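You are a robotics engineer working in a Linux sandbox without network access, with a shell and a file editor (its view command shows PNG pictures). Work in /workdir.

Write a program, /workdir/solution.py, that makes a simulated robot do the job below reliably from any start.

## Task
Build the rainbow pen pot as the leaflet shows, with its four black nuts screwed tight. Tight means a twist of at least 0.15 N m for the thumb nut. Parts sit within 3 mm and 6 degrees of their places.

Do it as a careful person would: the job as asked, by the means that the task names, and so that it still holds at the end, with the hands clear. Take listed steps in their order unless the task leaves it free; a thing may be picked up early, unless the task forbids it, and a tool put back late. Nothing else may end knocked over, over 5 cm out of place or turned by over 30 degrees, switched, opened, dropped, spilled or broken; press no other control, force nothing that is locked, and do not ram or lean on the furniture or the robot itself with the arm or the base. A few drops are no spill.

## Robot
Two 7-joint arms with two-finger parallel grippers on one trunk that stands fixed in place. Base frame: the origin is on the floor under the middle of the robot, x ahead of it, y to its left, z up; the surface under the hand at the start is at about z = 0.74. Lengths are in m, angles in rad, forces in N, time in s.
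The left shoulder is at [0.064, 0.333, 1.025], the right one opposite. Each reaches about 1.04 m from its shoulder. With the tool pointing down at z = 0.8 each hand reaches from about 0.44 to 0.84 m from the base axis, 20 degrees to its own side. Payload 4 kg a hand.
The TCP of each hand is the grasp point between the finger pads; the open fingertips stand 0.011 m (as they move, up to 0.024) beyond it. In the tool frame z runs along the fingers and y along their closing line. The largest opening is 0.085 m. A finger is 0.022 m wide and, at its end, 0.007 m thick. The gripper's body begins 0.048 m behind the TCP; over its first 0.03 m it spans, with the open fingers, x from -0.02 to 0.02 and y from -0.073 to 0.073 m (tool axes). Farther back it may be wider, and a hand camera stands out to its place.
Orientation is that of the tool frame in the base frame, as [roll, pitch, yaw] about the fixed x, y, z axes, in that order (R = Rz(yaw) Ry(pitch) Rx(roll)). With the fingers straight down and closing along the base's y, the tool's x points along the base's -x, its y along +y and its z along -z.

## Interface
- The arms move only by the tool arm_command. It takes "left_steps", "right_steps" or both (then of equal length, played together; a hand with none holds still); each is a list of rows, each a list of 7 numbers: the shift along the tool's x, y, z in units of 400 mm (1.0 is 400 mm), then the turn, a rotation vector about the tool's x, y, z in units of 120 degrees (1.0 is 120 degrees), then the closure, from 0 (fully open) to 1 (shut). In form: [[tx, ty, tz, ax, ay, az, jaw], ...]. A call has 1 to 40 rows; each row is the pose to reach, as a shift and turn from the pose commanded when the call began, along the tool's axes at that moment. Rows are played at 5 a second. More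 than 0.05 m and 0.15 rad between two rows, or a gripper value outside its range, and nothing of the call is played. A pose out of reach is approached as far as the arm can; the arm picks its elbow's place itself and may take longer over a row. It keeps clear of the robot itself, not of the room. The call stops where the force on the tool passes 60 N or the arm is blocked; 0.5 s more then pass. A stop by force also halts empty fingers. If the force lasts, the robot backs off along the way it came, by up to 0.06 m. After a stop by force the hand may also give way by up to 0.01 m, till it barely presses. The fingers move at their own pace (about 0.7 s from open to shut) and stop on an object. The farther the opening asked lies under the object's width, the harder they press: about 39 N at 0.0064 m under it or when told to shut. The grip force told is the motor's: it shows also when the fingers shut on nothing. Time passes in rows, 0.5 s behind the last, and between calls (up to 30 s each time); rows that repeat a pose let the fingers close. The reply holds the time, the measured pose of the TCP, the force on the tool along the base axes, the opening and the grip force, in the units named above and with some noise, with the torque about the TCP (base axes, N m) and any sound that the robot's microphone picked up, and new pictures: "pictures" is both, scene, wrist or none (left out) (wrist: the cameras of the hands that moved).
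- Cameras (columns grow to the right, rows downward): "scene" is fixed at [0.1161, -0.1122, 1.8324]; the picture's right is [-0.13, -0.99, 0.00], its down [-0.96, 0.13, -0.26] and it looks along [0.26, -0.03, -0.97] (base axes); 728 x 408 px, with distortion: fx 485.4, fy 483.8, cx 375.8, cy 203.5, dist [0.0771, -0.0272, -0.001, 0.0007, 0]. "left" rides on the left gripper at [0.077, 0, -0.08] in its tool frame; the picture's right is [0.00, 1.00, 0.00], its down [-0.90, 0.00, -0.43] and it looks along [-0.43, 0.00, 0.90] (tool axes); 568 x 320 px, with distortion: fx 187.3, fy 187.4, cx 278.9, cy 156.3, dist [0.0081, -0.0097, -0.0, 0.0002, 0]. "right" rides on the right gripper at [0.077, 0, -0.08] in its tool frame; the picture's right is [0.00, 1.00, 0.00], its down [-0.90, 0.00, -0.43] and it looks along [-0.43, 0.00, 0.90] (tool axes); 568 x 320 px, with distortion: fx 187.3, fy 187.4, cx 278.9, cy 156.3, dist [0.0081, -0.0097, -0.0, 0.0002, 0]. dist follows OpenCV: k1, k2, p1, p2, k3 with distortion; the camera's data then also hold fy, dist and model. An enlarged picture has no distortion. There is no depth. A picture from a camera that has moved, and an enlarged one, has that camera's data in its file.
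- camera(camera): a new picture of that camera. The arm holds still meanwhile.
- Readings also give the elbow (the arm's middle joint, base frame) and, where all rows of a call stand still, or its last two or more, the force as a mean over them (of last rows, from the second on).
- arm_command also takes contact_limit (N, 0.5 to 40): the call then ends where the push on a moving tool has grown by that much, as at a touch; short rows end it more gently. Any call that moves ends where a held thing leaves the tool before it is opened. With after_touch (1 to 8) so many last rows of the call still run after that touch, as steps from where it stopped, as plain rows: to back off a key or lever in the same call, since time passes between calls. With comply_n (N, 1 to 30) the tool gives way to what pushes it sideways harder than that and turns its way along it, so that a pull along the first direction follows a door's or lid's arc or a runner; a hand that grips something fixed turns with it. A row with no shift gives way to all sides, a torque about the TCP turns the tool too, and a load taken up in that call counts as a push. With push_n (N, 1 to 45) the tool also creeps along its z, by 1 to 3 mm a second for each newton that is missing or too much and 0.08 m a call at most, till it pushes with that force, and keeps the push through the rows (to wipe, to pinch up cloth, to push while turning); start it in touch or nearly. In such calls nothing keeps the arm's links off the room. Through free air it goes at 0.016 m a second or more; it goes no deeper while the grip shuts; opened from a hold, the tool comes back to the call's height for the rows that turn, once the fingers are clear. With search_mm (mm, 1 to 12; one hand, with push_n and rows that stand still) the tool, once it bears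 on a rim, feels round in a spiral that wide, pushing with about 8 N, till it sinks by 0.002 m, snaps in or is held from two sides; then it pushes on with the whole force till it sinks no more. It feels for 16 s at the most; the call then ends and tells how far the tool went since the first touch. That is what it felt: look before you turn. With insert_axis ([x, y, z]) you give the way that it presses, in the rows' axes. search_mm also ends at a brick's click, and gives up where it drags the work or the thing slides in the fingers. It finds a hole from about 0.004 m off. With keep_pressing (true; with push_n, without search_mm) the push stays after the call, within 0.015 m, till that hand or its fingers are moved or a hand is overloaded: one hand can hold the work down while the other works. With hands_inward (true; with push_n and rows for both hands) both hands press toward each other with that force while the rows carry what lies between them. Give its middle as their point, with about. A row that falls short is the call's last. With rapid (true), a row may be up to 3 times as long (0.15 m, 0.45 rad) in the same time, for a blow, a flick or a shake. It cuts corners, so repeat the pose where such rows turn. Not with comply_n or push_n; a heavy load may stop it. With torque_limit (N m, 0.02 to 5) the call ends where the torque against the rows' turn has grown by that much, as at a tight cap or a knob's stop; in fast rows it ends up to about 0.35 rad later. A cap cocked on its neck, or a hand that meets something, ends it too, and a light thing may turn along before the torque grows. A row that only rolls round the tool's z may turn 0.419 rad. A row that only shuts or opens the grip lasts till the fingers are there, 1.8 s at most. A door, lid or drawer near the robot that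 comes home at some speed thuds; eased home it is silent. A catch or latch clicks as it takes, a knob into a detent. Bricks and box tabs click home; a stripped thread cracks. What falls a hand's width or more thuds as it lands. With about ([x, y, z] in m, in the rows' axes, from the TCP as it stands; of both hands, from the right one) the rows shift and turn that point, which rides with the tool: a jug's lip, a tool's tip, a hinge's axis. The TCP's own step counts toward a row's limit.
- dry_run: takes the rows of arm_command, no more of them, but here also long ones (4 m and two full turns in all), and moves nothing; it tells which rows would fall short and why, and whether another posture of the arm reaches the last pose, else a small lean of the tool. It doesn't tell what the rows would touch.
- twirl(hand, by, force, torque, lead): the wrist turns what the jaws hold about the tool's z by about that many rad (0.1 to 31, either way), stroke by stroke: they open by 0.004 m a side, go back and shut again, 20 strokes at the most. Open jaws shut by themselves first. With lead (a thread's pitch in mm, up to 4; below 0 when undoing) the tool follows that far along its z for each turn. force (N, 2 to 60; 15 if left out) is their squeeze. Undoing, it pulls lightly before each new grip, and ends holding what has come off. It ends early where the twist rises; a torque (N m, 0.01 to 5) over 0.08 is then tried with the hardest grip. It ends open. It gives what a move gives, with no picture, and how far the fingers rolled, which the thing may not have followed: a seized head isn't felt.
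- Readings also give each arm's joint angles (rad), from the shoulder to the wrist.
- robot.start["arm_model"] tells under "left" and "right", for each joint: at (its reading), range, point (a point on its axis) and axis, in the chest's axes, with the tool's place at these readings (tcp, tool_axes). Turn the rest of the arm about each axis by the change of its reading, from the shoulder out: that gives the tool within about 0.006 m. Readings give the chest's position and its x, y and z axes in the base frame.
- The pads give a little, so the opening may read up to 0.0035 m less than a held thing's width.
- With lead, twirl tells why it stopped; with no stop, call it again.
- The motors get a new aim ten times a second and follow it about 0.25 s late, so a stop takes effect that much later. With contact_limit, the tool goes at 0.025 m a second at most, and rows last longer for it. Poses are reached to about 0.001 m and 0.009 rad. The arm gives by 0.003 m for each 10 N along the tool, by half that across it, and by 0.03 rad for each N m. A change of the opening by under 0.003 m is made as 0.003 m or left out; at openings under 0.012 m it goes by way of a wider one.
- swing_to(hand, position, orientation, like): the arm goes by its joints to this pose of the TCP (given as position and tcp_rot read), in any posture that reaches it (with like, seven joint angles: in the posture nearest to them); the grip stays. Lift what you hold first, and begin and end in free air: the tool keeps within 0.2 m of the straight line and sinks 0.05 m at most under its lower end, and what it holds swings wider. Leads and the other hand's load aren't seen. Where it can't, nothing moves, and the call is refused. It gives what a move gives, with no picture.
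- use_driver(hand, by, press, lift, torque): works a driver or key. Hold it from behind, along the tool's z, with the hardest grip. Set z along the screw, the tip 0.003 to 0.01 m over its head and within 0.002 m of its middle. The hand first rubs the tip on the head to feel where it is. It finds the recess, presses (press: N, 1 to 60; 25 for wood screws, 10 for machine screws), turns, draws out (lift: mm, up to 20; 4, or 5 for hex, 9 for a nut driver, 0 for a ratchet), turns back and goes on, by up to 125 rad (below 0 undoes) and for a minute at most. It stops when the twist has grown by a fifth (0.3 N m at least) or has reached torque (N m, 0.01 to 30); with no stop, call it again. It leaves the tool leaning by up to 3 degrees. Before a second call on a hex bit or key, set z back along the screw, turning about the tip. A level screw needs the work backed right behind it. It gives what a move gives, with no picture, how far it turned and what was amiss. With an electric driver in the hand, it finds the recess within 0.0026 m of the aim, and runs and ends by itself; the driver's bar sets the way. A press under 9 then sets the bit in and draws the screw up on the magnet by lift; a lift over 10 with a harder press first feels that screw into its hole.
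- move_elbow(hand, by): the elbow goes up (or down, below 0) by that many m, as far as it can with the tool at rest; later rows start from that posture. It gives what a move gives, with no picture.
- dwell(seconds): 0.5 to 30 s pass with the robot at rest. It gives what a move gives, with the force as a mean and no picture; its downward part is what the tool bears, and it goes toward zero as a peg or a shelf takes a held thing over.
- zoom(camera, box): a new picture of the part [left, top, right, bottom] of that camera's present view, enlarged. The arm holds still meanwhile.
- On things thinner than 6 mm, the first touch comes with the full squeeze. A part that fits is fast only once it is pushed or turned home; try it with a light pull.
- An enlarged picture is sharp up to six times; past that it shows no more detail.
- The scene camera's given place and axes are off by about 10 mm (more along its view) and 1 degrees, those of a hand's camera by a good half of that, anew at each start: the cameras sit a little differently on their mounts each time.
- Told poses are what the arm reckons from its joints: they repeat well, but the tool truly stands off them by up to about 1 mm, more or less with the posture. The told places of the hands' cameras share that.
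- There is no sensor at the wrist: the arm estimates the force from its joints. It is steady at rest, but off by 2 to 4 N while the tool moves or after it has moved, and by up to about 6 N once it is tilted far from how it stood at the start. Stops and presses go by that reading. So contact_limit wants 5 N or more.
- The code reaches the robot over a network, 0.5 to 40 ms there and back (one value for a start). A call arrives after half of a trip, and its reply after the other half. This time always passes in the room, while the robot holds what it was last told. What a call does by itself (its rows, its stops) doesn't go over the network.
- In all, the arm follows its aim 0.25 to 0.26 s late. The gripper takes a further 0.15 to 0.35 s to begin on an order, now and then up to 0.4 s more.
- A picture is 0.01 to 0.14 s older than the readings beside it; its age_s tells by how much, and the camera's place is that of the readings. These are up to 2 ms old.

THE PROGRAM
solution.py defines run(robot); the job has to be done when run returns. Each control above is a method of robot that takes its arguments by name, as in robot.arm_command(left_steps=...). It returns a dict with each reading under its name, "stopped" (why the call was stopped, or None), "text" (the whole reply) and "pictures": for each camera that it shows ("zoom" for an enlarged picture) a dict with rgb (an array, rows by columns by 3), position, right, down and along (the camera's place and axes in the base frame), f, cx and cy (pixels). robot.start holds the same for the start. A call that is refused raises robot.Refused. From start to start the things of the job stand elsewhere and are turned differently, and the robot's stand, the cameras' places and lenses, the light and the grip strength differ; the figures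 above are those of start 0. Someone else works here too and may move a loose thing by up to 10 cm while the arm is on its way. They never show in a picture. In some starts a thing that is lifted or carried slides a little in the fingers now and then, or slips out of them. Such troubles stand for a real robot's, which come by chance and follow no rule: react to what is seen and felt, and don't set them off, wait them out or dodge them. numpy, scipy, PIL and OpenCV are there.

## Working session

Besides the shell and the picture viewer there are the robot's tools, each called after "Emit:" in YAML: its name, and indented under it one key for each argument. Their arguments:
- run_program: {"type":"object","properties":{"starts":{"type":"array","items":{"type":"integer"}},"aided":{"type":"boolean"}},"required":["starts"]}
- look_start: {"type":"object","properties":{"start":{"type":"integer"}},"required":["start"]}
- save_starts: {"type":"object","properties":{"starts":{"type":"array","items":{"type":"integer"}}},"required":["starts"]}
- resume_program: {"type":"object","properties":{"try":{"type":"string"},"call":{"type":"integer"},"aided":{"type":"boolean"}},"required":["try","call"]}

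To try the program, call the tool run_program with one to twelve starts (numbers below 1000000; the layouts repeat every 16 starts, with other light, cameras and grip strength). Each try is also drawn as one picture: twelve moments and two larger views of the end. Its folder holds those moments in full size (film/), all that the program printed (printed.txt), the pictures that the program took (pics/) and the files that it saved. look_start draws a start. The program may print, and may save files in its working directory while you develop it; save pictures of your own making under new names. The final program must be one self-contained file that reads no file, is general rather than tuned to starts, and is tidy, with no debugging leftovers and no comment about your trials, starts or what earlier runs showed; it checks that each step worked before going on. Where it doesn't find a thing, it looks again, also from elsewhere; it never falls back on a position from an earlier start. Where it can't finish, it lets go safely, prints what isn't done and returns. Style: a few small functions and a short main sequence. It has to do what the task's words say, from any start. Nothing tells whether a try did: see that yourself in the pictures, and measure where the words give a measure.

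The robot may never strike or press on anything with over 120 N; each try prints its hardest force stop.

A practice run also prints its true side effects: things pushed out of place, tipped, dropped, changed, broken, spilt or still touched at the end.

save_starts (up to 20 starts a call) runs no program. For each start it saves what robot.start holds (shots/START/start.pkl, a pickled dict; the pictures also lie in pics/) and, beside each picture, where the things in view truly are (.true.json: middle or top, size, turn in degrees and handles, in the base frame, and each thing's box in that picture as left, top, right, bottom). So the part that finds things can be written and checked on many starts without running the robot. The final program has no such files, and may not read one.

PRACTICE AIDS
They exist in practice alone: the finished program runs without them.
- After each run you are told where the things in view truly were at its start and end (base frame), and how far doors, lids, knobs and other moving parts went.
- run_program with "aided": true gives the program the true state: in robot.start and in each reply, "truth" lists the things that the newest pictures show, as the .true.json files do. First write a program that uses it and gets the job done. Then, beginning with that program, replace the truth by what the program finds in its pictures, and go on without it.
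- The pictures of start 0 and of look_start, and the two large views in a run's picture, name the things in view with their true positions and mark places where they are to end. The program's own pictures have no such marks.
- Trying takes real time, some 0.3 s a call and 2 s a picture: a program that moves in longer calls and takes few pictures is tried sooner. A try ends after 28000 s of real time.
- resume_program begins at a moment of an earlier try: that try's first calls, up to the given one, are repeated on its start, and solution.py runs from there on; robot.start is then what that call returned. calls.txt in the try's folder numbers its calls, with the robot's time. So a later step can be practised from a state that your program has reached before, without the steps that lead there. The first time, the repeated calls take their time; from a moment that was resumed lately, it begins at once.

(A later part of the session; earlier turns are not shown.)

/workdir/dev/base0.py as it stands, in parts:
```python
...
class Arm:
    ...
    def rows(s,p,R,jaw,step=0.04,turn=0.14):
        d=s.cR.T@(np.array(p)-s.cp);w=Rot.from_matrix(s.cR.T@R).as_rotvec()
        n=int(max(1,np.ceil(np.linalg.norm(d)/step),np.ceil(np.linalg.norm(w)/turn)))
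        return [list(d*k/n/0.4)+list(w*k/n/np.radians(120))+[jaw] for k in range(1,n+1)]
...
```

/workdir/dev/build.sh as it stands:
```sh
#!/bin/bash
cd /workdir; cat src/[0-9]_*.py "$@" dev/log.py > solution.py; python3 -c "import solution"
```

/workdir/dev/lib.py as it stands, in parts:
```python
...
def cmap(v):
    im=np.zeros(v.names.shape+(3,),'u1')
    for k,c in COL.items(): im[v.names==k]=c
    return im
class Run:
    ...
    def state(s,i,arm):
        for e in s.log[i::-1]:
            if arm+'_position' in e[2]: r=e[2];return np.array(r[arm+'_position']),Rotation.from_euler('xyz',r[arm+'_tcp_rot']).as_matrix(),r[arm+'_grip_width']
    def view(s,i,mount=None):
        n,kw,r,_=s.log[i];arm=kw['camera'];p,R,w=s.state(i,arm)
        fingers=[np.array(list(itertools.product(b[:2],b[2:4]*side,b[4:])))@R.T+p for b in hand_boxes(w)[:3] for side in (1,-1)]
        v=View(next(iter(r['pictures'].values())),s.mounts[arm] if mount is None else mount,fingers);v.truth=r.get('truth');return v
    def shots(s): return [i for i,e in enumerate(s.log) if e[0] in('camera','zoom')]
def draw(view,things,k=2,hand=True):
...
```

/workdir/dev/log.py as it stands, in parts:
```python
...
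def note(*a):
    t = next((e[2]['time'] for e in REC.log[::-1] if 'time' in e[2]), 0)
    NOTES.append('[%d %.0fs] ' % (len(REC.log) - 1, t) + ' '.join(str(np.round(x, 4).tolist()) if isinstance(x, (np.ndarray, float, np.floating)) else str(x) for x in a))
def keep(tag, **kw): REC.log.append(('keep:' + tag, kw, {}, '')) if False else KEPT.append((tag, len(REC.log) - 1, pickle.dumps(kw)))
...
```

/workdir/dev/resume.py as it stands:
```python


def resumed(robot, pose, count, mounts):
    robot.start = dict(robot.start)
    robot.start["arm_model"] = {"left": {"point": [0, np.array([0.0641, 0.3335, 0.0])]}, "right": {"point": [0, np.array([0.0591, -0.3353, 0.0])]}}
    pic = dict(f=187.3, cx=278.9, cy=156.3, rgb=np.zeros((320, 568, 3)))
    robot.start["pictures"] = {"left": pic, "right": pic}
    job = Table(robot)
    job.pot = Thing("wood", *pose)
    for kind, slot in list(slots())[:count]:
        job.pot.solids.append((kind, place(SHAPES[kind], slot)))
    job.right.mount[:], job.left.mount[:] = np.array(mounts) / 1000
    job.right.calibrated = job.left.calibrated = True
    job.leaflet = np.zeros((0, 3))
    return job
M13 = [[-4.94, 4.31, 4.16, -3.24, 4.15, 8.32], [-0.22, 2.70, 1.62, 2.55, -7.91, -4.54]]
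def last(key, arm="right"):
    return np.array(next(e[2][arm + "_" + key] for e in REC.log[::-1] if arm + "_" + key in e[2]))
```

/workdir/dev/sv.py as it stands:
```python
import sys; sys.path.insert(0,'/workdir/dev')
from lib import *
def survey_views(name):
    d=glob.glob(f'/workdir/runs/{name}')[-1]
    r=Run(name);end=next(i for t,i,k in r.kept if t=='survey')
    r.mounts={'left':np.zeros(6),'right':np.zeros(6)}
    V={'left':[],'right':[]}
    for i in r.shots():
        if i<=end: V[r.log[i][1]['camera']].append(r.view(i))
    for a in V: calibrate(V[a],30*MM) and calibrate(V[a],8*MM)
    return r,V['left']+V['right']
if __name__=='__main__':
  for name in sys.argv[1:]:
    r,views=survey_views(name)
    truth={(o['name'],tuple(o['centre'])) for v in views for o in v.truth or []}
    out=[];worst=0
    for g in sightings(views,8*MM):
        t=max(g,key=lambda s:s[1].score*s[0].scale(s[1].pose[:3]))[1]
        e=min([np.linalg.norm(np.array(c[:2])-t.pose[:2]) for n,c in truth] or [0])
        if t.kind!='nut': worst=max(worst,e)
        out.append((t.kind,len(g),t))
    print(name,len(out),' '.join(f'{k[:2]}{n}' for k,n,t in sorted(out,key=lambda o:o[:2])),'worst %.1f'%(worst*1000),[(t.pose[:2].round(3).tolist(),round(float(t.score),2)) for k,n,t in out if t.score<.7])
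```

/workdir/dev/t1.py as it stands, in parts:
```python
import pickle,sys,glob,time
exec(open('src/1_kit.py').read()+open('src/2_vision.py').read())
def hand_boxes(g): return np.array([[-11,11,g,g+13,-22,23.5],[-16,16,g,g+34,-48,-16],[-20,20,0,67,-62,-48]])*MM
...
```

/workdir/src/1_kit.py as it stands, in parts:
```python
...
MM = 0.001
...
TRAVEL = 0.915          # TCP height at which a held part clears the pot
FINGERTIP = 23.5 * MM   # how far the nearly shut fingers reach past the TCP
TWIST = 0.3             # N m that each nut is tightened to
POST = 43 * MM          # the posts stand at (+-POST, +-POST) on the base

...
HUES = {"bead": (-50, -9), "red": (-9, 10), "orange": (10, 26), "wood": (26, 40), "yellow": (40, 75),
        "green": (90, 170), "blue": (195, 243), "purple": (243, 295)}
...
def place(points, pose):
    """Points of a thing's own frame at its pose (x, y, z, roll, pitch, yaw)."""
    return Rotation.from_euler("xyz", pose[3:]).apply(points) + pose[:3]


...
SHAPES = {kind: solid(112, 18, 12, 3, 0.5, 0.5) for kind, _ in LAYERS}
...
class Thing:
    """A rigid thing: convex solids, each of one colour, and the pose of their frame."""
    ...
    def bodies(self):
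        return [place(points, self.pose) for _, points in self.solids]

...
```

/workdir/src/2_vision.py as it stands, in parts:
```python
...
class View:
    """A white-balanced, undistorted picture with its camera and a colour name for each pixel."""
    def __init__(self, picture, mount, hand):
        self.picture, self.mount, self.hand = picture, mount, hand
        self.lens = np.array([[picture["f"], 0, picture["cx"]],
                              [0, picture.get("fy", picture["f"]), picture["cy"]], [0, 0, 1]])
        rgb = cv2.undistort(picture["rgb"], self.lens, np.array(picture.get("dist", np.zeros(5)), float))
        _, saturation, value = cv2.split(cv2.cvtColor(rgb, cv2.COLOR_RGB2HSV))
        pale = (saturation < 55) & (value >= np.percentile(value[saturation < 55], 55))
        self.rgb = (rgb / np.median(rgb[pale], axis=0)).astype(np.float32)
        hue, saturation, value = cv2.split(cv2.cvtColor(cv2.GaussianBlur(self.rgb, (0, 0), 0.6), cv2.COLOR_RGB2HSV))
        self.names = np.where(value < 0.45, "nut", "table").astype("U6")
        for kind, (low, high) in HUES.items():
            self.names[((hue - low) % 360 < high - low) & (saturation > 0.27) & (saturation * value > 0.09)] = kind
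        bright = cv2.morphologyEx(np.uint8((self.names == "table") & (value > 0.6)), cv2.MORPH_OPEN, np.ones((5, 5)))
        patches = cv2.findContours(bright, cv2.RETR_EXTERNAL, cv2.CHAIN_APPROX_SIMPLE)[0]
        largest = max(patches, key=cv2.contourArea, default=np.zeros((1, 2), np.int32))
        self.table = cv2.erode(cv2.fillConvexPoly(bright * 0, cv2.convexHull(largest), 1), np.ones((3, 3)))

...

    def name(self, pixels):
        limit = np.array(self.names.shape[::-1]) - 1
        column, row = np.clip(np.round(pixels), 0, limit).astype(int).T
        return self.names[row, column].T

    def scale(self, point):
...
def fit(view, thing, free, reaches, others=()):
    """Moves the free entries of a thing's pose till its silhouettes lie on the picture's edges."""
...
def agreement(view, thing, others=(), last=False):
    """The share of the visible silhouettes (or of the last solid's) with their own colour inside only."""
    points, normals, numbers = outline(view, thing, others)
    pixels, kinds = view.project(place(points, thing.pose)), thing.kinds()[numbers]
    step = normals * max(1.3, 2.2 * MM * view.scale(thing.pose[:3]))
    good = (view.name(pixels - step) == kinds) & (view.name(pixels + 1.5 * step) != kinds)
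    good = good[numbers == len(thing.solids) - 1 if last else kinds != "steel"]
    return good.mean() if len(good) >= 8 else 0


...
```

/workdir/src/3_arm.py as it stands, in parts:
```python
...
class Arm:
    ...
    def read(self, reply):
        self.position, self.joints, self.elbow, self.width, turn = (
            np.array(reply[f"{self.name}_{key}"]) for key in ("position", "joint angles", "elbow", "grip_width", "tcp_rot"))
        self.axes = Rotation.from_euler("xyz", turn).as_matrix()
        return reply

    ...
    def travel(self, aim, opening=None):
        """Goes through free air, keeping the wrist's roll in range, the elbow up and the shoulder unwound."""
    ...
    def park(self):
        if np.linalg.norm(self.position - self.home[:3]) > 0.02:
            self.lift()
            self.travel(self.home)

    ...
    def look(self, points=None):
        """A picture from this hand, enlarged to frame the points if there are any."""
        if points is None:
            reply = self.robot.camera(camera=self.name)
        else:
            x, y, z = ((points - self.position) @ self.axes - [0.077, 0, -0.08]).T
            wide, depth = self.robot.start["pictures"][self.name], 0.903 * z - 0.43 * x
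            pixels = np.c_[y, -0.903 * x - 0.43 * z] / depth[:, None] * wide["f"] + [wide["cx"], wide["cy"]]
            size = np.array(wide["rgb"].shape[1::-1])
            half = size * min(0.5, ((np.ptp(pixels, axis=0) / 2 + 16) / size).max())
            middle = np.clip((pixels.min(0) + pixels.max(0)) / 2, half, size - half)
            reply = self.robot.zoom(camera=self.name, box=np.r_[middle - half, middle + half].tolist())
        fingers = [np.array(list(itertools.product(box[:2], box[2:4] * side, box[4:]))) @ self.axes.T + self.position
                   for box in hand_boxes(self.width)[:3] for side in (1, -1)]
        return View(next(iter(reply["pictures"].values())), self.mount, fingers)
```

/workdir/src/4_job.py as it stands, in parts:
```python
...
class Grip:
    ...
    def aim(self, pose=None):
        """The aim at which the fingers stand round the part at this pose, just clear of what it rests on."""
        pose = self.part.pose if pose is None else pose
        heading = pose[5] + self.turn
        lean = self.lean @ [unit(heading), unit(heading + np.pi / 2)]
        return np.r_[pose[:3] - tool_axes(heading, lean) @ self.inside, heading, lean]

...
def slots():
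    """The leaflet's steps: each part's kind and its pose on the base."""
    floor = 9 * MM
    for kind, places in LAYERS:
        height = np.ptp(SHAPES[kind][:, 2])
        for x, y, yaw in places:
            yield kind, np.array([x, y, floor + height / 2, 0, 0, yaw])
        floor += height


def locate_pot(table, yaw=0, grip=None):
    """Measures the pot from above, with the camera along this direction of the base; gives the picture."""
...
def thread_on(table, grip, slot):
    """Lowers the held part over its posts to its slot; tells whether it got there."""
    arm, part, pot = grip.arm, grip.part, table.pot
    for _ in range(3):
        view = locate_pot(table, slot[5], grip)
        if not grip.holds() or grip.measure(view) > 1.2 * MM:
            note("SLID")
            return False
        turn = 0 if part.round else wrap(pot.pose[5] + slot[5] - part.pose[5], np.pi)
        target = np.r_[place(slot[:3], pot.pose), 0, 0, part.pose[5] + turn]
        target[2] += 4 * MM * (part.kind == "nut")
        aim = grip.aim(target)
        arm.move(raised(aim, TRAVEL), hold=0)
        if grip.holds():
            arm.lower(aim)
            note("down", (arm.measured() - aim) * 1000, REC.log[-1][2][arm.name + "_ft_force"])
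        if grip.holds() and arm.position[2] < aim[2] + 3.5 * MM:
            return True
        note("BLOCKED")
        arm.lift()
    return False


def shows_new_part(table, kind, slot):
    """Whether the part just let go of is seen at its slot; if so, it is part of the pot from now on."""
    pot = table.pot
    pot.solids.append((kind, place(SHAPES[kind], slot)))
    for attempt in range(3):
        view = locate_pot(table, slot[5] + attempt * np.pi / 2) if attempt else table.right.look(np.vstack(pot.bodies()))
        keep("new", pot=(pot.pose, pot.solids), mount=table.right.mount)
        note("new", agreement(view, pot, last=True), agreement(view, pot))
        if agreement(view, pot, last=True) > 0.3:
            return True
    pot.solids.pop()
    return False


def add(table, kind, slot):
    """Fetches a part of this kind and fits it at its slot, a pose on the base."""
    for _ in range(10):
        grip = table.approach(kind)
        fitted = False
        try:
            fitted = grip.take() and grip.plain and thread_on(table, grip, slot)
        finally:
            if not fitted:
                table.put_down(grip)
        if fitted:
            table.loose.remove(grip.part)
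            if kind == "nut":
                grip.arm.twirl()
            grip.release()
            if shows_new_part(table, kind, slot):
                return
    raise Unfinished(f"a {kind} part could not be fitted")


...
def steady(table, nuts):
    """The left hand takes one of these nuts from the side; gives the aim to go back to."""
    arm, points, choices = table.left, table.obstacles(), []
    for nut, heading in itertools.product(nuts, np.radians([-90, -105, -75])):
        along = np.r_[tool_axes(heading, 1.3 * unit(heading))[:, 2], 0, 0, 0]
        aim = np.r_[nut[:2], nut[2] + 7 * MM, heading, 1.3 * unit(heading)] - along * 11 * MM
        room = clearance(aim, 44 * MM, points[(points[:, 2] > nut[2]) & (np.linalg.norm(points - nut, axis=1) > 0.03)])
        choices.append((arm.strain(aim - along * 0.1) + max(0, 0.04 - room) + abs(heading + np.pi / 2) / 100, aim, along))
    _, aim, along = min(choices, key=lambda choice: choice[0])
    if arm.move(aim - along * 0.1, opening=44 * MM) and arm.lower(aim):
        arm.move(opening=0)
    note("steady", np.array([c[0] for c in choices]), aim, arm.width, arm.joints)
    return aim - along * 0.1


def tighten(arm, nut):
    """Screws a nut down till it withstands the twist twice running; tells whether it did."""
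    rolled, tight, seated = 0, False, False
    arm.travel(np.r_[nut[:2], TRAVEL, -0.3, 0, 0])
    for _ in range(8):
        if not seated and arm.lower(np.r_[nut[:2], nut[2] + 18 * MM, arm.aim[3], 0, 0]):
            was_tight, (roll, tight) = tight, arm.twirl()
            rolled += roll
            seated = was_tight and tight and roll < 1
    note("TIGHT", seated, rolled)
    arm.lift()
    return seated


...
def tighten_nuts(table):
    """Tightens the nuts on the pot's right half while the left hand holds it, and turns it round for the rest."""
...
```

```bash
cd /workdir; cat dev/mont.py; cat > dev/h1.py <<'E'
import sys; sys.path.insert(0,'/workdir/dev')
from lib import *
def held_img(r,i,k=1):
    kept=[x for x in r.kept if x[1]==i]
    v=r.view(i);things=[]
    for t,_,d in kept:
        if t in('pot','new'):
            p=Thing('wood',0,0,0);p.pose=d['pot'][0].copy();p.solids=d['pot'][1]
            h=[]
            if d.get('held'): q=Thing(d['held'][0],0,0,0);q.pose=d['held'][1].copy();h=[q]
            if t=='pot': fit(v,p,p.flat,[5*MM,2*MM,MM],h)
            things.append(p)
        if t=='held':
            q=Thing(d['held'][0],0,0,0);q.pose=d['held'][1].copy();fit(v,q,q.flat,[4*MM,2*MM,MM]);q.score=agreement(v,q);things.append(q)
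    return draw(v,things,k),cv2.resize(cmap(v),None,fx=k,fy=k,interpolation=0)
if __name__=='__main__':
    r=Run(sys.argv[1]);rows=[]
    for i in map(int,sys.argv[2:]):
        a,b=held_img(r,i);rows.append(np.hstack([a,b]))
    w=max(x.shape[1] for x in rows)
    cv2.imwrite('v/z.png',np.vstack([cv2.resize(x,(w,int(x.shape[0]*w/x.shape[1]))) for x in rows]))
    print([x.shape for x in rows])
E
python3 dev/h1.py 019_start16 87 90 159 147
```

```text
import cv2,glob,numpy as np,sys
def mont(fs,out,cols=3,w=568):
    ims=[cv2.imread(x) if isinstance(x,str) else x for x in fs]
    h=int(w*320/568)
    ims=[cv2.resize(i,(w,h),interpolation=cv2.INTER_AREA) for i in ims]
    while len(ims)%cols: ims.append(ims[0]*0)
    cv2.imwrite(out,np.vstack([np.hstack(ims[i:i+cols]) for i in range(0,len(ims),cols)]))
if __name__=='__main__':
    fs=[]
    for a in sys.argv[3:]: fs+=sorted(glob.glob(a))
    print(len(fs));mont(fs,'v/z.png',int(sys.argv[1]),int(sys.argv[2]))
[(319, 1136, 3), (319, 1136, 3), (319, 1136, 3), (319, 1136, 3)]
```

View /workdir/v/z.png

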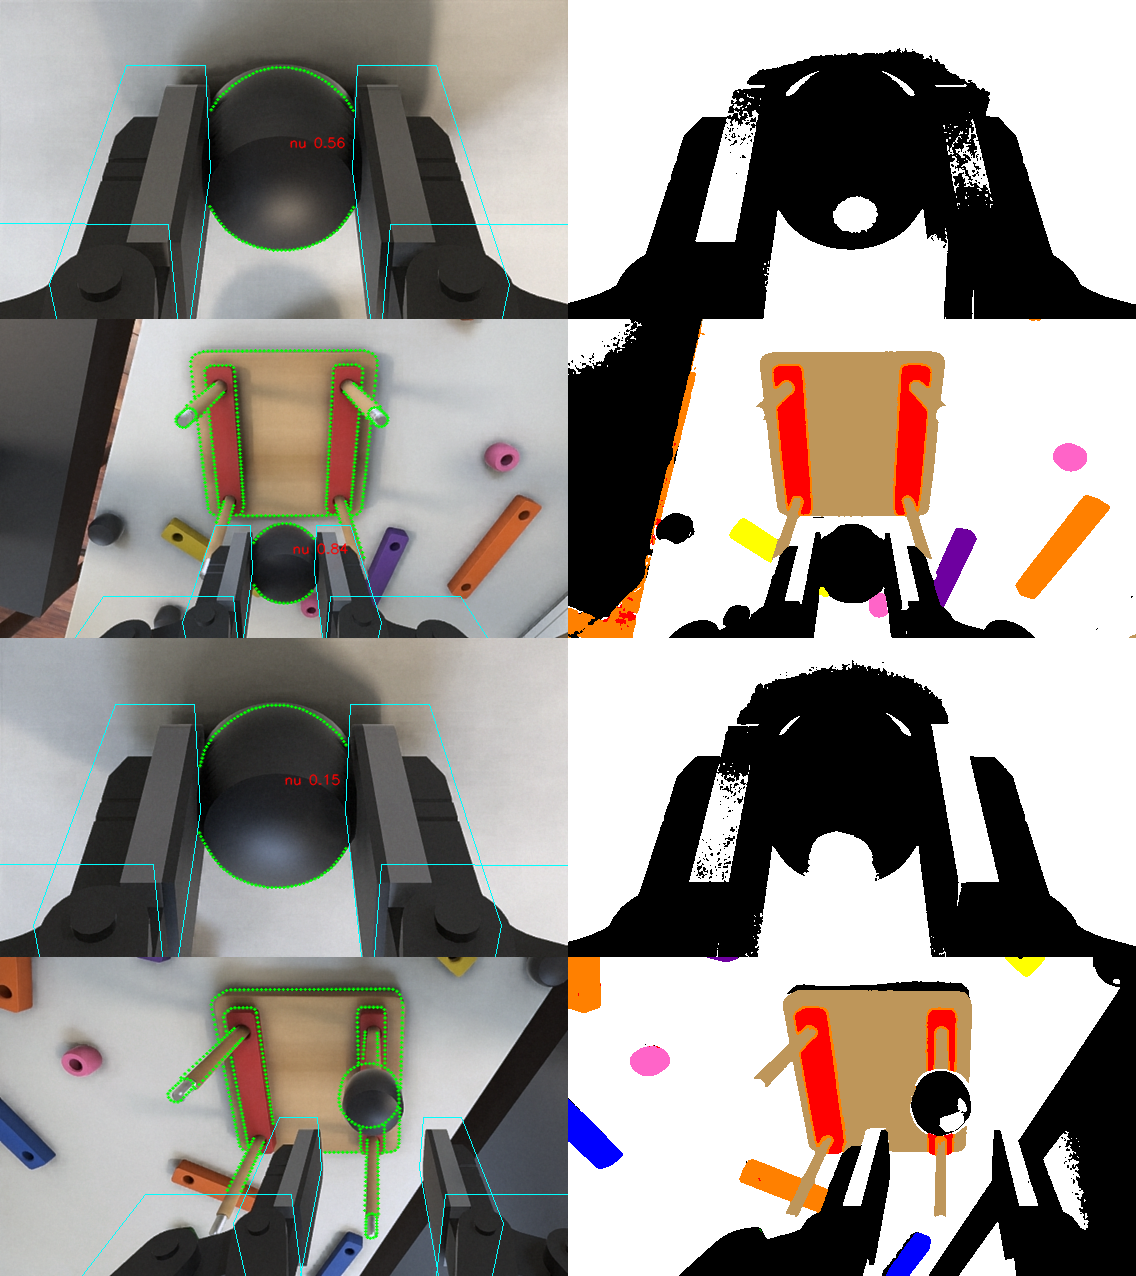

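```bash
cd /workdir; cat > dev/h2.py <<'E'
import sys; sys.path.insert(0,'/workdir/dev')
from lib import *
r=Run(sys.argv[1]);rows=[]
a=list(map(int,sys.argv[2:]))
for i,j in zip(a[::2],a[1::2]):
    A,B=r.view(i),r.view(j)
    print(A.lens[[0,0,1],[0,2,2]],B.lens[[0,0,1],[0,2,2]],r.log[i][1],r.log[j][1])
    for k,V in((i,A),(j,B)):
        p,R,w=r.state(k,'right');print((V.picture['position']-p)@R*1000, np.array(V.picture['along'])@R,V.picture.get('age_s'))
    W=cv2.warpPerspective(B.rgb,A.lens@np.linalg.inv(B.lens),A.rgb.shape[1::-1],flags=cv2.INTER_CUBIC)
    g=lambda x:np.uint8(np.clip(x.mean(2),0,1.2)**.6*220)
    rows.append(np.hstack([cv2.merge([g(A.rgb),g(A.rgb),g(W)]),np.uint8(np.clip(W[:,:,::-1]*200,0,255))]))
cv2.imwrite('v/z.png',np.vstack(rows))
E
python3 dev/h2.py 019_start16 87 90 124 127 44 48
```

```text
[760.4 284.5 -22.6] [331.9 285.7 165.9] {'camera': 'right', 'box': [208.92007691601222, 161.84177957605462, 348.6874581776822, 240.58396620234757]} {'camera': 'right', 'box': [118.43544842976831, 62.79230098718267, 437.66093762599957, 242.63764701322845]}
[ 76.5587  -0.6471 -80.4519] [-0.4304  0.0005  0.9027] 0.052
[ 77.7704  -0.1733 -80.4999] [-0.431   0.0009  0.9024] 0.024
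[764.4 284.7 -20.6] [333.9 284.1 167. ] {'camera': 'right', 'box': [209.18566905423523, 161.31943858588306, 348.16481814118805, 239.6175507475466]} {'camera': 'right', 'box': [120.10249869518321, 62.63484192526229, 437.5952440229515, 241.5039942225965]}
[ 76.6535  -0.5393 -80.3289] [-0.4299  0.0004  0.9029] 0.03
[ 77.7349  -0.1494 -79.8448] [-0.4315 -0.      0.9021] 0.046
[324.2 286.1 110.5] [277.1 283.6 139.7] {'camera': 'right', 'box': [114.55774022114744, 92.38309146218968, 440.8586499303383, 276.21458988990287]} {'camera': 'right', 'box': [89.16160652819642, 62.3535020741174, 469.18118762161566, 276.4490407182973]}
[ 76.4913  -0.5263 -80.3695] [-0.4291 -0.0001  0.9032] 0.039
[ 77.7564  -0.3035 -80.2996] [-0.4307  0.      0.9025] 0.053
```

View /workdir/v/z.png

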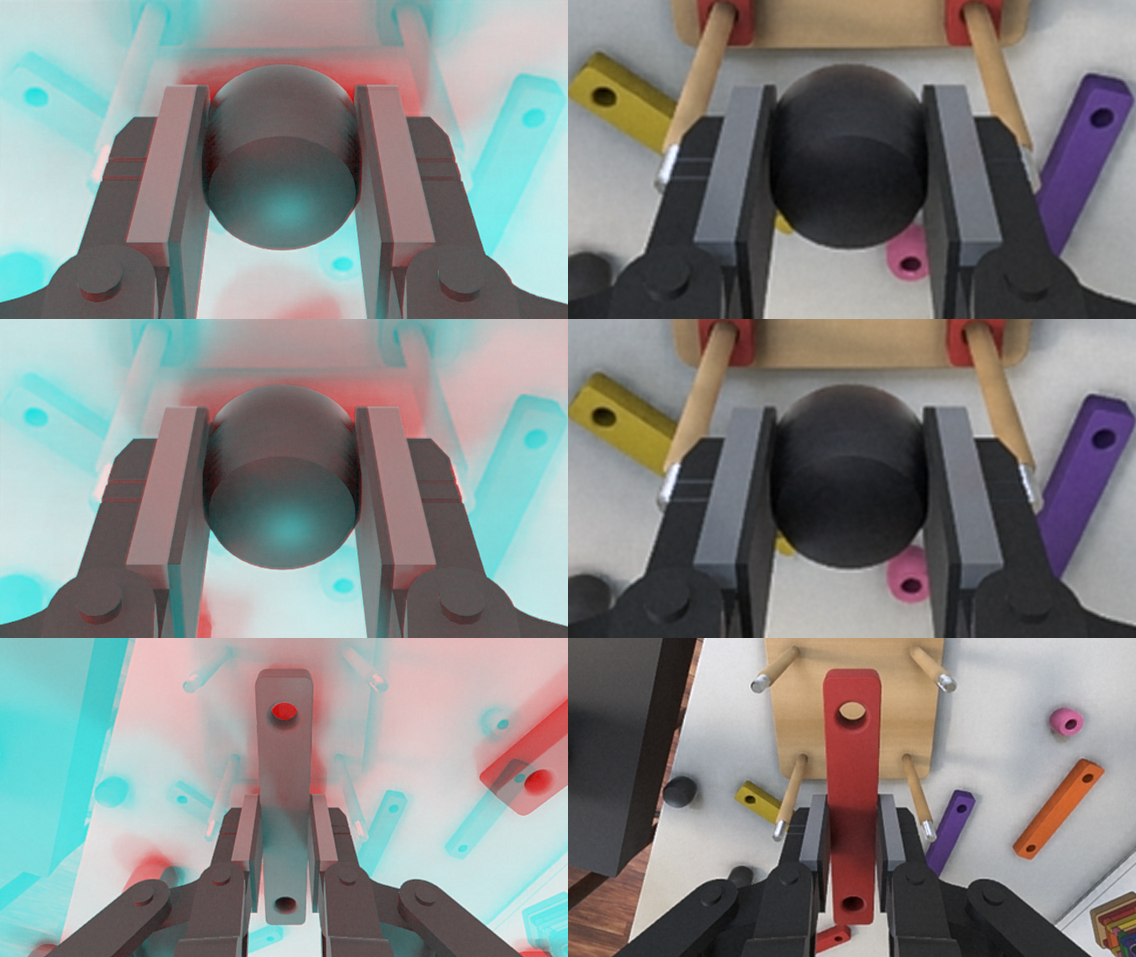

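```bash
cd /workdir; cat > dev/h3.py <<'E'
import sys; sys.path.insert(0,'/workdir/dev')
from lib import *
for name in sys.argv[1:]:
  r=Run(name)
  for arm in('left','right'):
    D=[]
    for i in r.shots():
        n,kw,rep,who=r.log[i]
        if kw['camera']!=arm: continue
        pic=next(iter(rep['pictures'].values()));p,R,w=r.state(i,arm)
        C=np.array([pic[k] for k in('right','down','along')]).T
        N=np.array([[0,1,0],[-.9028,0,-.43],[-.43,0,.9028]]).T
        D.append(np.r_[(pic['position']-p-R@[.077,0,-.08])*1000,Rotation.from_matrix(C@N.T@R.T).as_rotvec()*1000,np.arctan2(R[1,0],R[0,0]),p])
    D=np.array(D)
    if len(D): print(name,arm,len(D),D[:,:6].mean(0).round(2),D[:,:6].std(0).round(2))
    if len(sys.argv)==2 and arm=='right': print(D[8:30].round(2))
E
python3 dev/h3.py 019_start16; python3 dev/h3.py 013_start4 011_start7 010_start1 010_start3 018_start16
```

```text
019_start16 left 4 [-0.77  0.29 -0.69 -0.05 -1.16 -0.05] [0.1  0.08 0.04 0.43 0.3  0.5 ]
019_start16 right 45 [-0.51  0.52  0.38 -0.03 -0.68  0.23] [0.15 0.17 0.16 0.72 0.61 0.46]
[[-0.54  0.45  0.49  0.4  -0.06  0.6  -0.09  0.5   0.09  0.92]
 [-0.46  0.57  0.37 -0.13 -0.97 -0.42 -0.1   0.5   0.08  0.77]
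 [-0.59  0.56  0.3  -0.63 -0.42 -0.33  2.    0.32 -0.17  0.92]
 [-0.62  0.39  0.2  -0.52 -1.75  0.02  2.    0.28 -0.19  0.92]
 [-0.79  0.58  0.65 -0.12 -0.52  0.86  1.    0.4  -0.48  0.91]
 [-0.57  0.33  0.73 -0.29 -1.55 -0.33  1.    0.39 -0.48  0.77]
 [-0.5   0.45  0.35  0.21 -0.05  0.42  2.01  0.32 -0.17  0.92]
 [-0.41  0.45  0.25 -0.24 -0.13  0.58  2.01  0.35 -0.16  0.91]
 [-0.12  0.36  0.39 -1.01 -0.83 -0.18  0.78  0.47  0.15  0.91]
 [-0.51  0.65  0.45 -0.92  0.19  0.33  0.78  0.47  0.15  0.77]
 [-0.58  0.57  0.15  0.2  -0.08 -0.41  0.07  0.55 -0.36  0.91]
 [-0.48  0.62  0.45 -0.12  0.36  1.    0.06  0.55 -0.36  0.77]
 [-0.48  0.63  0.5  -0.62 -1.14  0.42  2.    0.32 -0.17  0.91]
 [-0.64  0.64  0.25  0.61 -0.36  0.11 -0.36  0.49 -0.37  0.91]
 [-0.22  0.72  0.55 -0.42 -0.26 -0.49 -0.36  0.49 -0.36  0.77]
 [-0.29  0.79  0.35 -0.11 -0.29  0.18  0.22  0.44 -0.05  0.92]
 [-0.61  0.66  0.15 -0.18 -0.04  0.71  0.21  0.44 -0.05  0.77]
 [-0.35  0.26  0.3   0.74 -1.36  0.66  2.01  0.32 -0.17  0.92]
 [-0.49  0.3   0.23 -0.31 -0.41 -0.11  0.22  0.44 -0.05  0.91]
 [-0.46  0.45  0.33 -0.5  -0.31 -0.27  0.22  0.44 -0.05  0.77]
 [-0.44  0.6  -0.15 -1.48 -0.76 -0.14  2.    0.32 -0.17  0.92]
 [-0.74  0.62  0.45 -0.55 -1.11 -0.08  0.21  0.44 -0.05  0.91]]
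013_start4 left 18 [-0.86 -0.19 -0.69  1.16 -0.04  0.7 ] [0.14 0.14 0.18 0.66 0.65 0.74]
013_start4 right 93 [-0.67  0.12  0.41  1.19  0.22  0.88] [0.16 0.16 0.15 0.68 0.66 0.64]Traceback (most recent call last):
  File "/workdir/dev/h3.py", line 4, in <module>
    r=Run(name)
  File "/workdir/dev/lib.py", line 17, in __init__
    s.log,k=pickle.load(open(d+'/log.pkl','rb'));s.kept=[(t,i,pickle.loads(b)) for t,i,b in k];s.mounts={'left':np.zeros(6),'right':np.zeros(6)}
    ^^^^^^^
ValueError: too many values to unpack (expected 2)
```

```bash
cd /workdir; python3 - <<'E'
import pickle,glob,numpy as np
from scipy.spatial.transform import Rotation
np.set_printoptions(linewidth=200,precision=2,suppress=True)
for n in range(0,32,3):
    s=pickle.load(open(f'shots/{n}/start.pkl','rb'));o=[]
    for a in('left','right'):
        R=Rotation.from_euler('xyz',s[a+'_tcp_rot']).as_matrix();p=s['pictures'][a]
        o+=[(np.array(p['position'])-s[a+'_position'])@R*1000,np.array(p['along'])@R,round(p['f'],1),p['rgb'].shape]
    print(n,*o)
E
```

```text
0 [ 77.3    0.78 -79.  ] [-0.43  0.    0.9 ] 187.3 (320, 568, 3) [ 77.1    0.83 -80.4 ] [-0.43  0.    0.9 ] 187.3 (320, 568, 3)
3 [ 76.4  -0.4 -79. ] [-0.43  0.    0.9 ] 187.3 (320, 568, 3) [ 76.5   -0.59 -80.2 ] [-0.43  0.    0.9 ] 187.3 (320, 568, 3)
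6 [ 76.7    0.57 -79.1 ] [-0.43 -0.    0.9 ] 187.3 (320, 568, 3) [ 76.3    0.38 -80.3 ] [-0.43  0.    0.9 ] 187.3 (320, 568, 3)
9 [ 78.6   -0.21 -78.2 ] [-0.43  0.    0.9 ] 187.3 (320, 568, 3) [ 76.64  -0.87 -80.45] [-0.43  0.    0.9 ] 187.3 (320, 568, 3)
12 [ 77.26   0.79 -79.24] [-0.43  0.    0.9 ] 187.3 (320, 568, 3) [ 77.14   0.42 -80.55] [-0.43  0.    0.9 ] 187.3 (320, 568, 3)
15 [ 76.7    0.68 -79.5 ] [-0.43 -0.    0.9 ] 187.3 (320, 568, 3) [ 76.5   0.4 -80.2] [-0.43 -0.    0.9 ] 187.3 (320, 568, 3)
18 [ 77.56   0.65 -79.34] [-0.43 -0.    0.9 ] 187.3 (320, 568, 3) [ 77.74   0.27 -80.26] [-0.43 -0.    0.9 ] 187.3 (320, 568, 3)
21 [ 77.4    0.63 -79.4 ] [-0.43  0.    0.9 ] 187.3 (320, 568, 3) [ 76.84   0.54 -80.15] [-0.43  0.    0.9 ] 187.3 (320, 568, 3)
24 [ 77.8   -0.58 -79.1 ] [-0.43 -0.    0.9 ] 187.3 (320, 568, 3) [ 77.7    0.22 -80.4 ] [-0.43 -0.    0.9 ] 187.3 (320, 568, 3)
27 [ 76.8   -0.64 -79.2 ] [-0.43  0.    0.9 ] 187.3 (320, 568, 3) [ 77.2   -0.66 -80.2 ] [-0.43  0.    0.9 ] 187.3 (320, 568, 3)
30 [ 77.6   0.4 -78.9] [-0.43 -0.    0.9 ] 187.3 (320, 568, 3) [ 77.    0.7 -80.4] [-0.43 -0.    0.9 ] 187.3 (320, 568, 3)
```

```bash
cd /workdir; python3 - <<'E'
p='src/1_kit.py';s=open(p).read()
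s=s.replace('''TWIST = 0.3 ''','''CAMERA = np.array([0.077, 0, -0.08])    # a hand camera's place in the tool frame
TWIST = 0.3 ''')
open(p,'w').write(s)
p='src/3_arm.py';s=open(p).read()
s=s.replace("@ self.axes - [0.077, 0, -0.08]).T","@ self.axes - CAMERA).T")
s=s.replace('''        return View(next(iter(reply["pictures"].values())), self.mount, fingers)''','''        picture = dict(next(iter(reply["pictures"].values())), position=self.position + self.axes @ CAMERA)
        return View(picture, self.mount, fingers)''')
open(p,'w').write(s)
p='src/2_vision.py';s=open(p).read()
s=s.replace('''        self.names = np.where(value < 0.45, "nut", "table").astype("U6")''','''        self.value, self.names = value, np.where(value < 0.45, "nut", "table").astype("U6")''')
s=s.replace('''    def name(self, pixels):
        limit = np.array(self.names.shape[::-1]) - 1
        column, row = np.clip(np.round(pixels), 0, limit).astype(int).T
        return self.names[row, column].T
''','''    def sample(self, plane, pixels):
        column, row = np.clip(np.round(pixels), 0, np.array(plane.shape[::-1]) - 1).astype(int).T
        return plane[row, column].T

    def name(self, pixels):
        return self.sample(self.names, pixels)
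''')
s=s.replace('''    good = (view.name(pixels - step) == kinds) & (view.name(pixels + 1.5 * step) != kinds)
''','''    sides = np.array([pixels - step, pixels + 1.5 * step])
    (inner, outer), (dark, light) = view.name(sides), view.sample(view.value, sides)
    black = np.isin(inner, ["nut", "table"]) & ((dark < 0.72 * light) | np.isin(outer, list(HUES)))
    good = np.where(kinds == "nut", black, (inner == kinds) & (outer != kinds))
''')
open(p,'w').write(s)
p='dev/lib.py';s=open(p).read()
s=s.replace("v=View(next(iter(r['pictures'].values())),","v=View(dict(next(iter(r['pictures'].values())),position=p+R@CAMERA),")
open(p,'w').write(s)
E
cat > dev/h4.py <<'E'
import sys; sys.path.insert(0,'/workdir/dev')
from lib import *
r=Run(sys.argv[1])
for t,i,d in r.kept:
    if t=='held' and d['held'][0]=='nut':
        v=r.view(i);q=Thing('nut',0,0,0);q.pose=d['held'][1].copy();fit(v,q,q.flat,[4*MM,2*MM,MM]);p,R,w=r.state(i,'right')
        print(i,'held',((q.pose[:3]-p)@R*1000).round(2),round(agreement(v,q),2))
    if t=='new' and d['pot'][1][-1][0]=='nut':
        v=r.view(i);p=Thing('wood',0,0,0);p.pose=d['pot'][0].copy();p.solids=d['pot'][1];print(i,'new',agreement(v,p,last=True))
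E
python3 dev/h4.py 019_start16; python3 dev/h4.py 013_start4; python3 dev/sv.py 019_start16 018_start16 013_start4;  python3 dev/h1.py 019_start16 149 151
```

```text
87 held [-0.36  0.74 15.55] 0.86
90 held [-0.09  0.73 15.55] 1.0
101 held [ 0.05  0.68 16.25] 0.82
110 held [-1.14  0.78 16.55] 0.89
113 held [-0.77  0.79 16.55] 0.95
124 held [-0.68  0.74 16.55] 0.9
127 held [-0.64  0.68 16.56] 0.95
138 held [-0.17  0.66 16.85] 0.91
141 held [-0.03  0.83 16.85] 1.0
147 new 0.40816326530612246
149 new 0
151 new 0
159 held [-0.67  0.57 16.75] 0.76
168 held [-0.54  0.59 16.35] 0.77
177 held [-0.47  0.67 16.15] 0.77
186 held [-0.72  0.57 16.45] 0.71
195 held [-0.89  0.6  15.85] 0.73
019_start16 21 be5 be6 be7 be9 bl4 bl8 gr5 gr8 nu3 nu6 nu7 nu7 or7 or7 pu5 pu8 re6 re8 wo5 ye4 ye4 worst 189.9 [([0.206, -0.315], 0.65), ([0.316, -0.173], 0.55)]
018_start16 21 be5 be6 be7 be9 bl4 bl8 gr5 gr8 nu3 nu6 nu7 nu7 or7 or7 pu5 pu8 re6 re8 wo6 ye4 ye4 worst 190.1 [([0.206, -0.315], 0.6), ([0.316, -0.174], 0.57)]
013_start4 21 be7 be7 be8 be8 bl7 bl8 gr5 gr7 nu4 nu4 nu6 nu7 or5 or7 pu4 pu7 re4 re6 wo7 ye4 ye6 worst 57.7 [([0.455, -0.23], 0.55)]
[(319, 1136, 3), (319, 1136, 3)]
```

View /workdir/v/z.png

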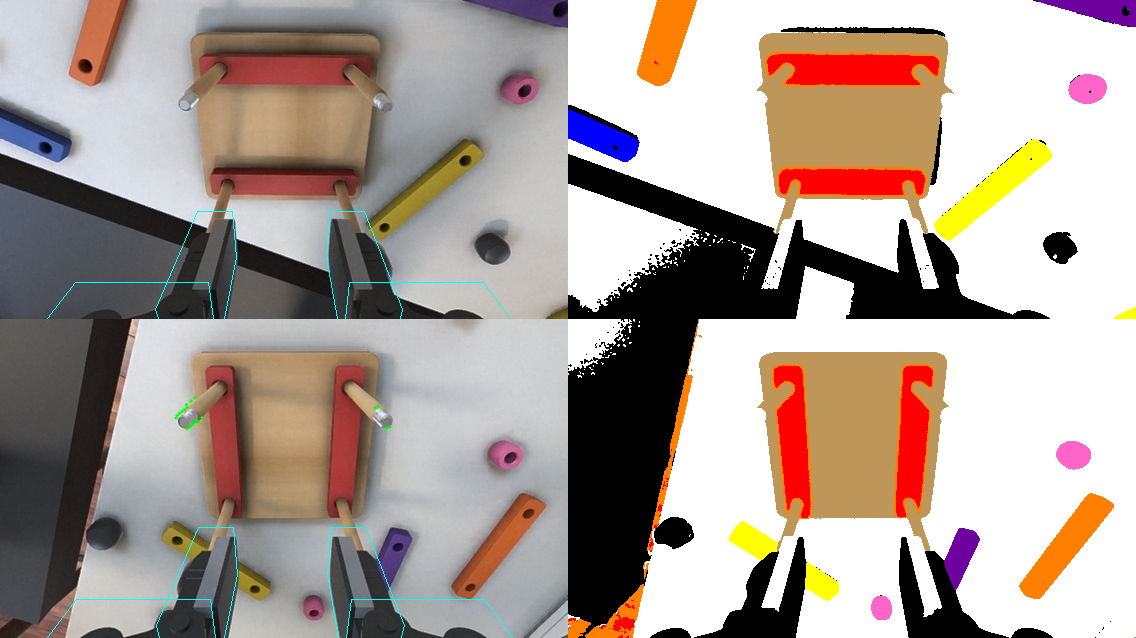

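```bash
cd /workdir; python3 - <<'E'
p='src/4_job.py';s=open(p).read()
a=s.index("def shows_new_part");b=s.index("def add(")
s=s[:a]+'''def shows_new_part(table, kind, slot):
    """Whether the part just let go of is seen at its slot; if so, it is part of the pot from now on."""
    arm, pot = table.right, table.pot
    pot.solids.append((kind, place(SHAPES[kind], slot)))
    for attempt in range(3):
        if attempt:
            locate_pot(table)
            arm.travel(np.r_[place(slot[:3], pot.pose)[:2], TRAVEL, 1.5 - attempt, 0, 0])
        view = arm.look(np.vstack(pot.bodies()))
        keep("new", pot=(pot.pose, pot.solids), mount=table.right.mount)
        fit(view, pot, pot.flat, [2 * MM])
        note("new", agreement(view, pot, last=True), agreement(view, pot))
        if agreement(view, pot, last=True) > 0.3:
            return True
    pot.solids.pop()
    return False


'''+s[b:]
s=s.replace('''        height = np.ptp(SHAPES[kind][:, 2])
        for x, y, yaw in places:
            yield kind, np.array([x, y, floor + height / 2, 0, 0, yaw])''','''        height = np.ptp(SHAPES[kind][:, 2])
        for x, y, yaw in places:
            yield kind, np.array([x, y, floor + height / 2 + THREAD * (kind == "nut"), 0, 0, yaw])''')
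s=s.replace('''        target[2] += 4 * MM * (part.kind == "nut")
''','')
s=s.replace("nut[2] + 7 * MM, heading","nut[2] + 3 * MM, heading").replace("nut[2] + 18 * MM, arm.aim[3]","nut[2] + 14 * MM, arm.aim[3]")
s=s.replace("points[(points[:, 2] > nut[2]) &","points[(points[:, 2] > nut[2] - THREAD) &")
open(p,'w').write(s)
p='src/1_kit.py';s=open(p).read()
s=s.replace('''POST = 43 * MM ''','''THREAD = 4 * MM         # how high a nut stands over its seat once it is started
POST = 43 * MM ''')
open(p,'w').write(s)
E
cat > dev/q2.py <<'E'
def run(robot):
    table = resumed(robot, (0.4525,-0.2268,3.162), 20, M13)
    table.left.park()
    tighten_nuts(table)
    note("DONE")
    table.right.park()
E
dev/build.sh dev/resume.py dev/q2.py
```

```text
(no output)
```

Emit:
resume_program:
  try: "013_start4"
  call: 531
  aided: true

```text
start 4: the program ran to its end; ended at 1521 s after 83 calls; force stops 0; side effects: none; picture: runs/020_start4/film.png
truly, at the start (base frame, m): pot base middle [0.455, -0.23, 0.798], turned -90.0 degrees; drilled stick middle [0.447, -0.583, 0.746], turned -4.0 degrees; drilled stick middle [0.6, 0.032, 0.746], turned 81.0 degrees; drilled stick middle [0.579, -0.357, 0.746], turned 54.0 degrees; drilled stick middle [0.443, 0.039, 0.746], turned -2.0 degrees; drilled stick middle [0.313, -0.382, 0.746], turned -48.0 degrees; drilled stick middle [0.455, -0.399, 0.746], turned 164.0 degrees; barrel bead middle [0.469, 0.157, 0.748], turned 25.0 degrees; barrel bead middle [0.35, -0.149, 0.748], turned 49.0 degrees; barrel bead middle [0.599, 0.125, 0.748], turned 141.0 degrees; barrel bead middle [0.321, 0.097, 0.748], turned 176.0 degrees; drilled stick middle [0.454, -0.114, 0.746], turned -8.0 degrees; drilled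 stick middle [0.264, -0.024, 0.746], turned -83.0 degrees; drilled stick middle [0.579, -0.101, 0.746], turned -64.0 degrees; drilled stick middle [0.433, -0.036, 0.746], turned -16.0 degrees; drilled stick middle [0.593, -0.54, 0.746], turned 0.0 degrees
truly, at the end (base frame, m): pot base middle [0.449, -0.223, 0.798], turned 90.0 degrees; drilled stick middle [0.449, -0.18, 0.764], turned -180.0 degrees; drilled stick middle [0.45, -0.266, 0.764], turned -180.0 degrees; drilled stick middle [0.407, -0.223, 0.776], turned -90.0 degrees; drilled stick middle [0.492, -0.223, 0.776], turned -89.0 degrees; drilled stick middle [0.449, -0.18, 0.788], turned -180.0 degrees; drilled stick middle [0.45, -0.266, 0.788], turned 0.0 degrees; barrel bead middle [0.407, -0.266, 0.802], turned -131.0 degrees; barrel bead middle [0.406, -0.18, 0.802], turned -154.0 degrees; barrel bead middle [0.493, -0.265, 0.802], turned -72.0 degrees; drilled stick middle [0.407, -0.223, 0.816], turned -90.0 degrees; drilled stick middle [0.492, -0.223, 0.816], turned 91.0 degrees; drilled stick middle [0.45, -0.266, 0.828], turned -180.0 degrees; drilled stick middle [0.449, -0.18, 0.828], turned 180.0 degrees; drilled stick middle [0.407, -0.223, 0.84], turned -90.0 degrees; drilled stick middle [0.493, -0.222, 0.84], turned 90.0 degrees
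wall 4182 cpu 6
```

```bash
cd /workdir; cut -c1-260 runs/020_start4/notes.txt | grep -v STOP
```

```text
[1 818s] UNWIND left True [2.232, -0.389, 2.37, 1.649, 0.288, 1.215, -0.225] [0.465, 0.46, 1.0, 0.3, 0.0, 0.0]
[3 826s] swung [-0.284, 0.319, 0.035, 1.627, -0.007, 1.194, 0.019] [0.4653, 0.4602, 1.0, 0.302, 0.0018, 0.0043]
[6 828s] pot [0.7497, -0.5919, -2.596] 0.8776
[11 842s] steady [0.0193, 0.0267, 0.0057, 0.0181, 0.0057, 0.0259] [0.4982, -0.1734, 0.8657, -1.8326, -0.3365, -1.2557] 0.0253 [-0.084, 1.414, -1.018, 1.393, -0.525, 0.637, 2.063]
[14 897s] twirl 12.566 5 None [0.4097, -0.2707, 0.8722, -3.4422, 0.0003, 0.0078] 0.038
[16 958s] twirl 12.566 5 None [0.4088, -0.2699, 0.8729, -3.4362, -0.0039, 0.0008] 0.038
[18 983s] twirl 0.82 2 the twist at the wrist rose to the torque asked for [0.4108, -0.2679, 0.8738, -0.129, 0.0069, -0.0015] 0.038
[20 996s] twirl 0.035 2 the twist at the wrist rose to the torque asked for [0.4104, -0.2701, 0.8747, -0.255, 0.0028, 0.003] 0.038
[20 996s] TIGHT True 25.987
[24 1051s] twirl 12.566 5 None [0.4967, -0.2691, 0.873, -3.4422, 0.0006, 0.0088] 0.0384
[26 1112s] twirl 12.566 5 None [0.4963, -0.269, 0.8727, -3.4472, -0.0028, 0.0078] 0.0384
[28 1136s] twirl 0.82 2 the twist at the wrist rose to the torque asked for [0.4953, -0.2688, 0.8735, -0.296, -0.0035, -0.0048] 0.038
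[30 1150s] twirl 0.017 2 the twist at the wrist rose to the torque asked for [0.4956, -0.2698, 0.8737, -0.45, -0.0115, 0.0015] 0.038
[30 1150s] TIGHT True 25.969
[38 1162s] pot [-3.1389, 3.1739, -45.352] 0.8509
[40 1164s] pot [-0.2447, -0.0231, -2.0872] 0.8259
[46 1182s] turned [0.4069, -0.223, 0.86, 1.5412, 0.0, 0.0] [0.4928, -0.2255, 0.86, -1.6004, 0.0, 0.0] [0.632, 0.588, 0.592, 1.803, -0.415, 0.876, -1.447]
[50 1187s] pot [-0.5842, -0.0166, 4.9345] 0.8136
[55 1201s] steady [0.0195, 0.0063, 0.0269, 0.0178, 0.0258, 0.0059] [0.4046, -0.17, 0.8657, -1.309, 0.3365, -1.2557] 0.0255 [-0.145, 1.833, -1.475, 2.166, -0.199, -0.784, 1.963]
[58 1254s] twirl 12.566 5 None [0.4918, -0.2677, 0.8728, -3.4512, 0.0052, -0.0] 0.0384
[60 1315s] twirl 12.566 5 None [0.4917, -0.2679, 0.8721, -3.4502, 0.0039, 0.0057] 0.038
[62 1339s] twirl 0.541 2 the twist at the wrist rose to the torque asked for [0.4916, -0.2678, 0.8736, -0.047, -0.0012, -0.0035] 0.038
[64 1352s] twirl 0.017 2 the twist at the wrist rose to the torque asked for [0.4906, -0.2676, 0.8735, -0.218, -0.002, 0.0] 0.038
[64 1352s] TIGHT True 25.69
[68 1408s] twirl 12.566 5 None [0.4052, -0.2663, 0.872, -3.4352, 0.0034, -0.0027] 0.038
[70 1468s] twirl 12.566 5 None [0.4044, -0.2668, 0.8725, -3.4342, 0.0064, 0.0039] 0.038
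[72 1494s] twirl 0.716 2 the twist at the wrist rose to the torque asked for [0.4051, -0.2666, 0.8736, -0.253, -0.0023, -0.001] 0.038
[74 1506s] twirl 0.035 2 the twist at the wrist rose to the torque asked for [0.4045, -0.266, 0.8736, -0.332, -0.0005, -0.0015] 0.038
[74 1506s] TIGHT True 25.883
[82 1518s] pot [0.0384, 1.2763, 29.4442] 0.7759
[82 1518s] DONE
```

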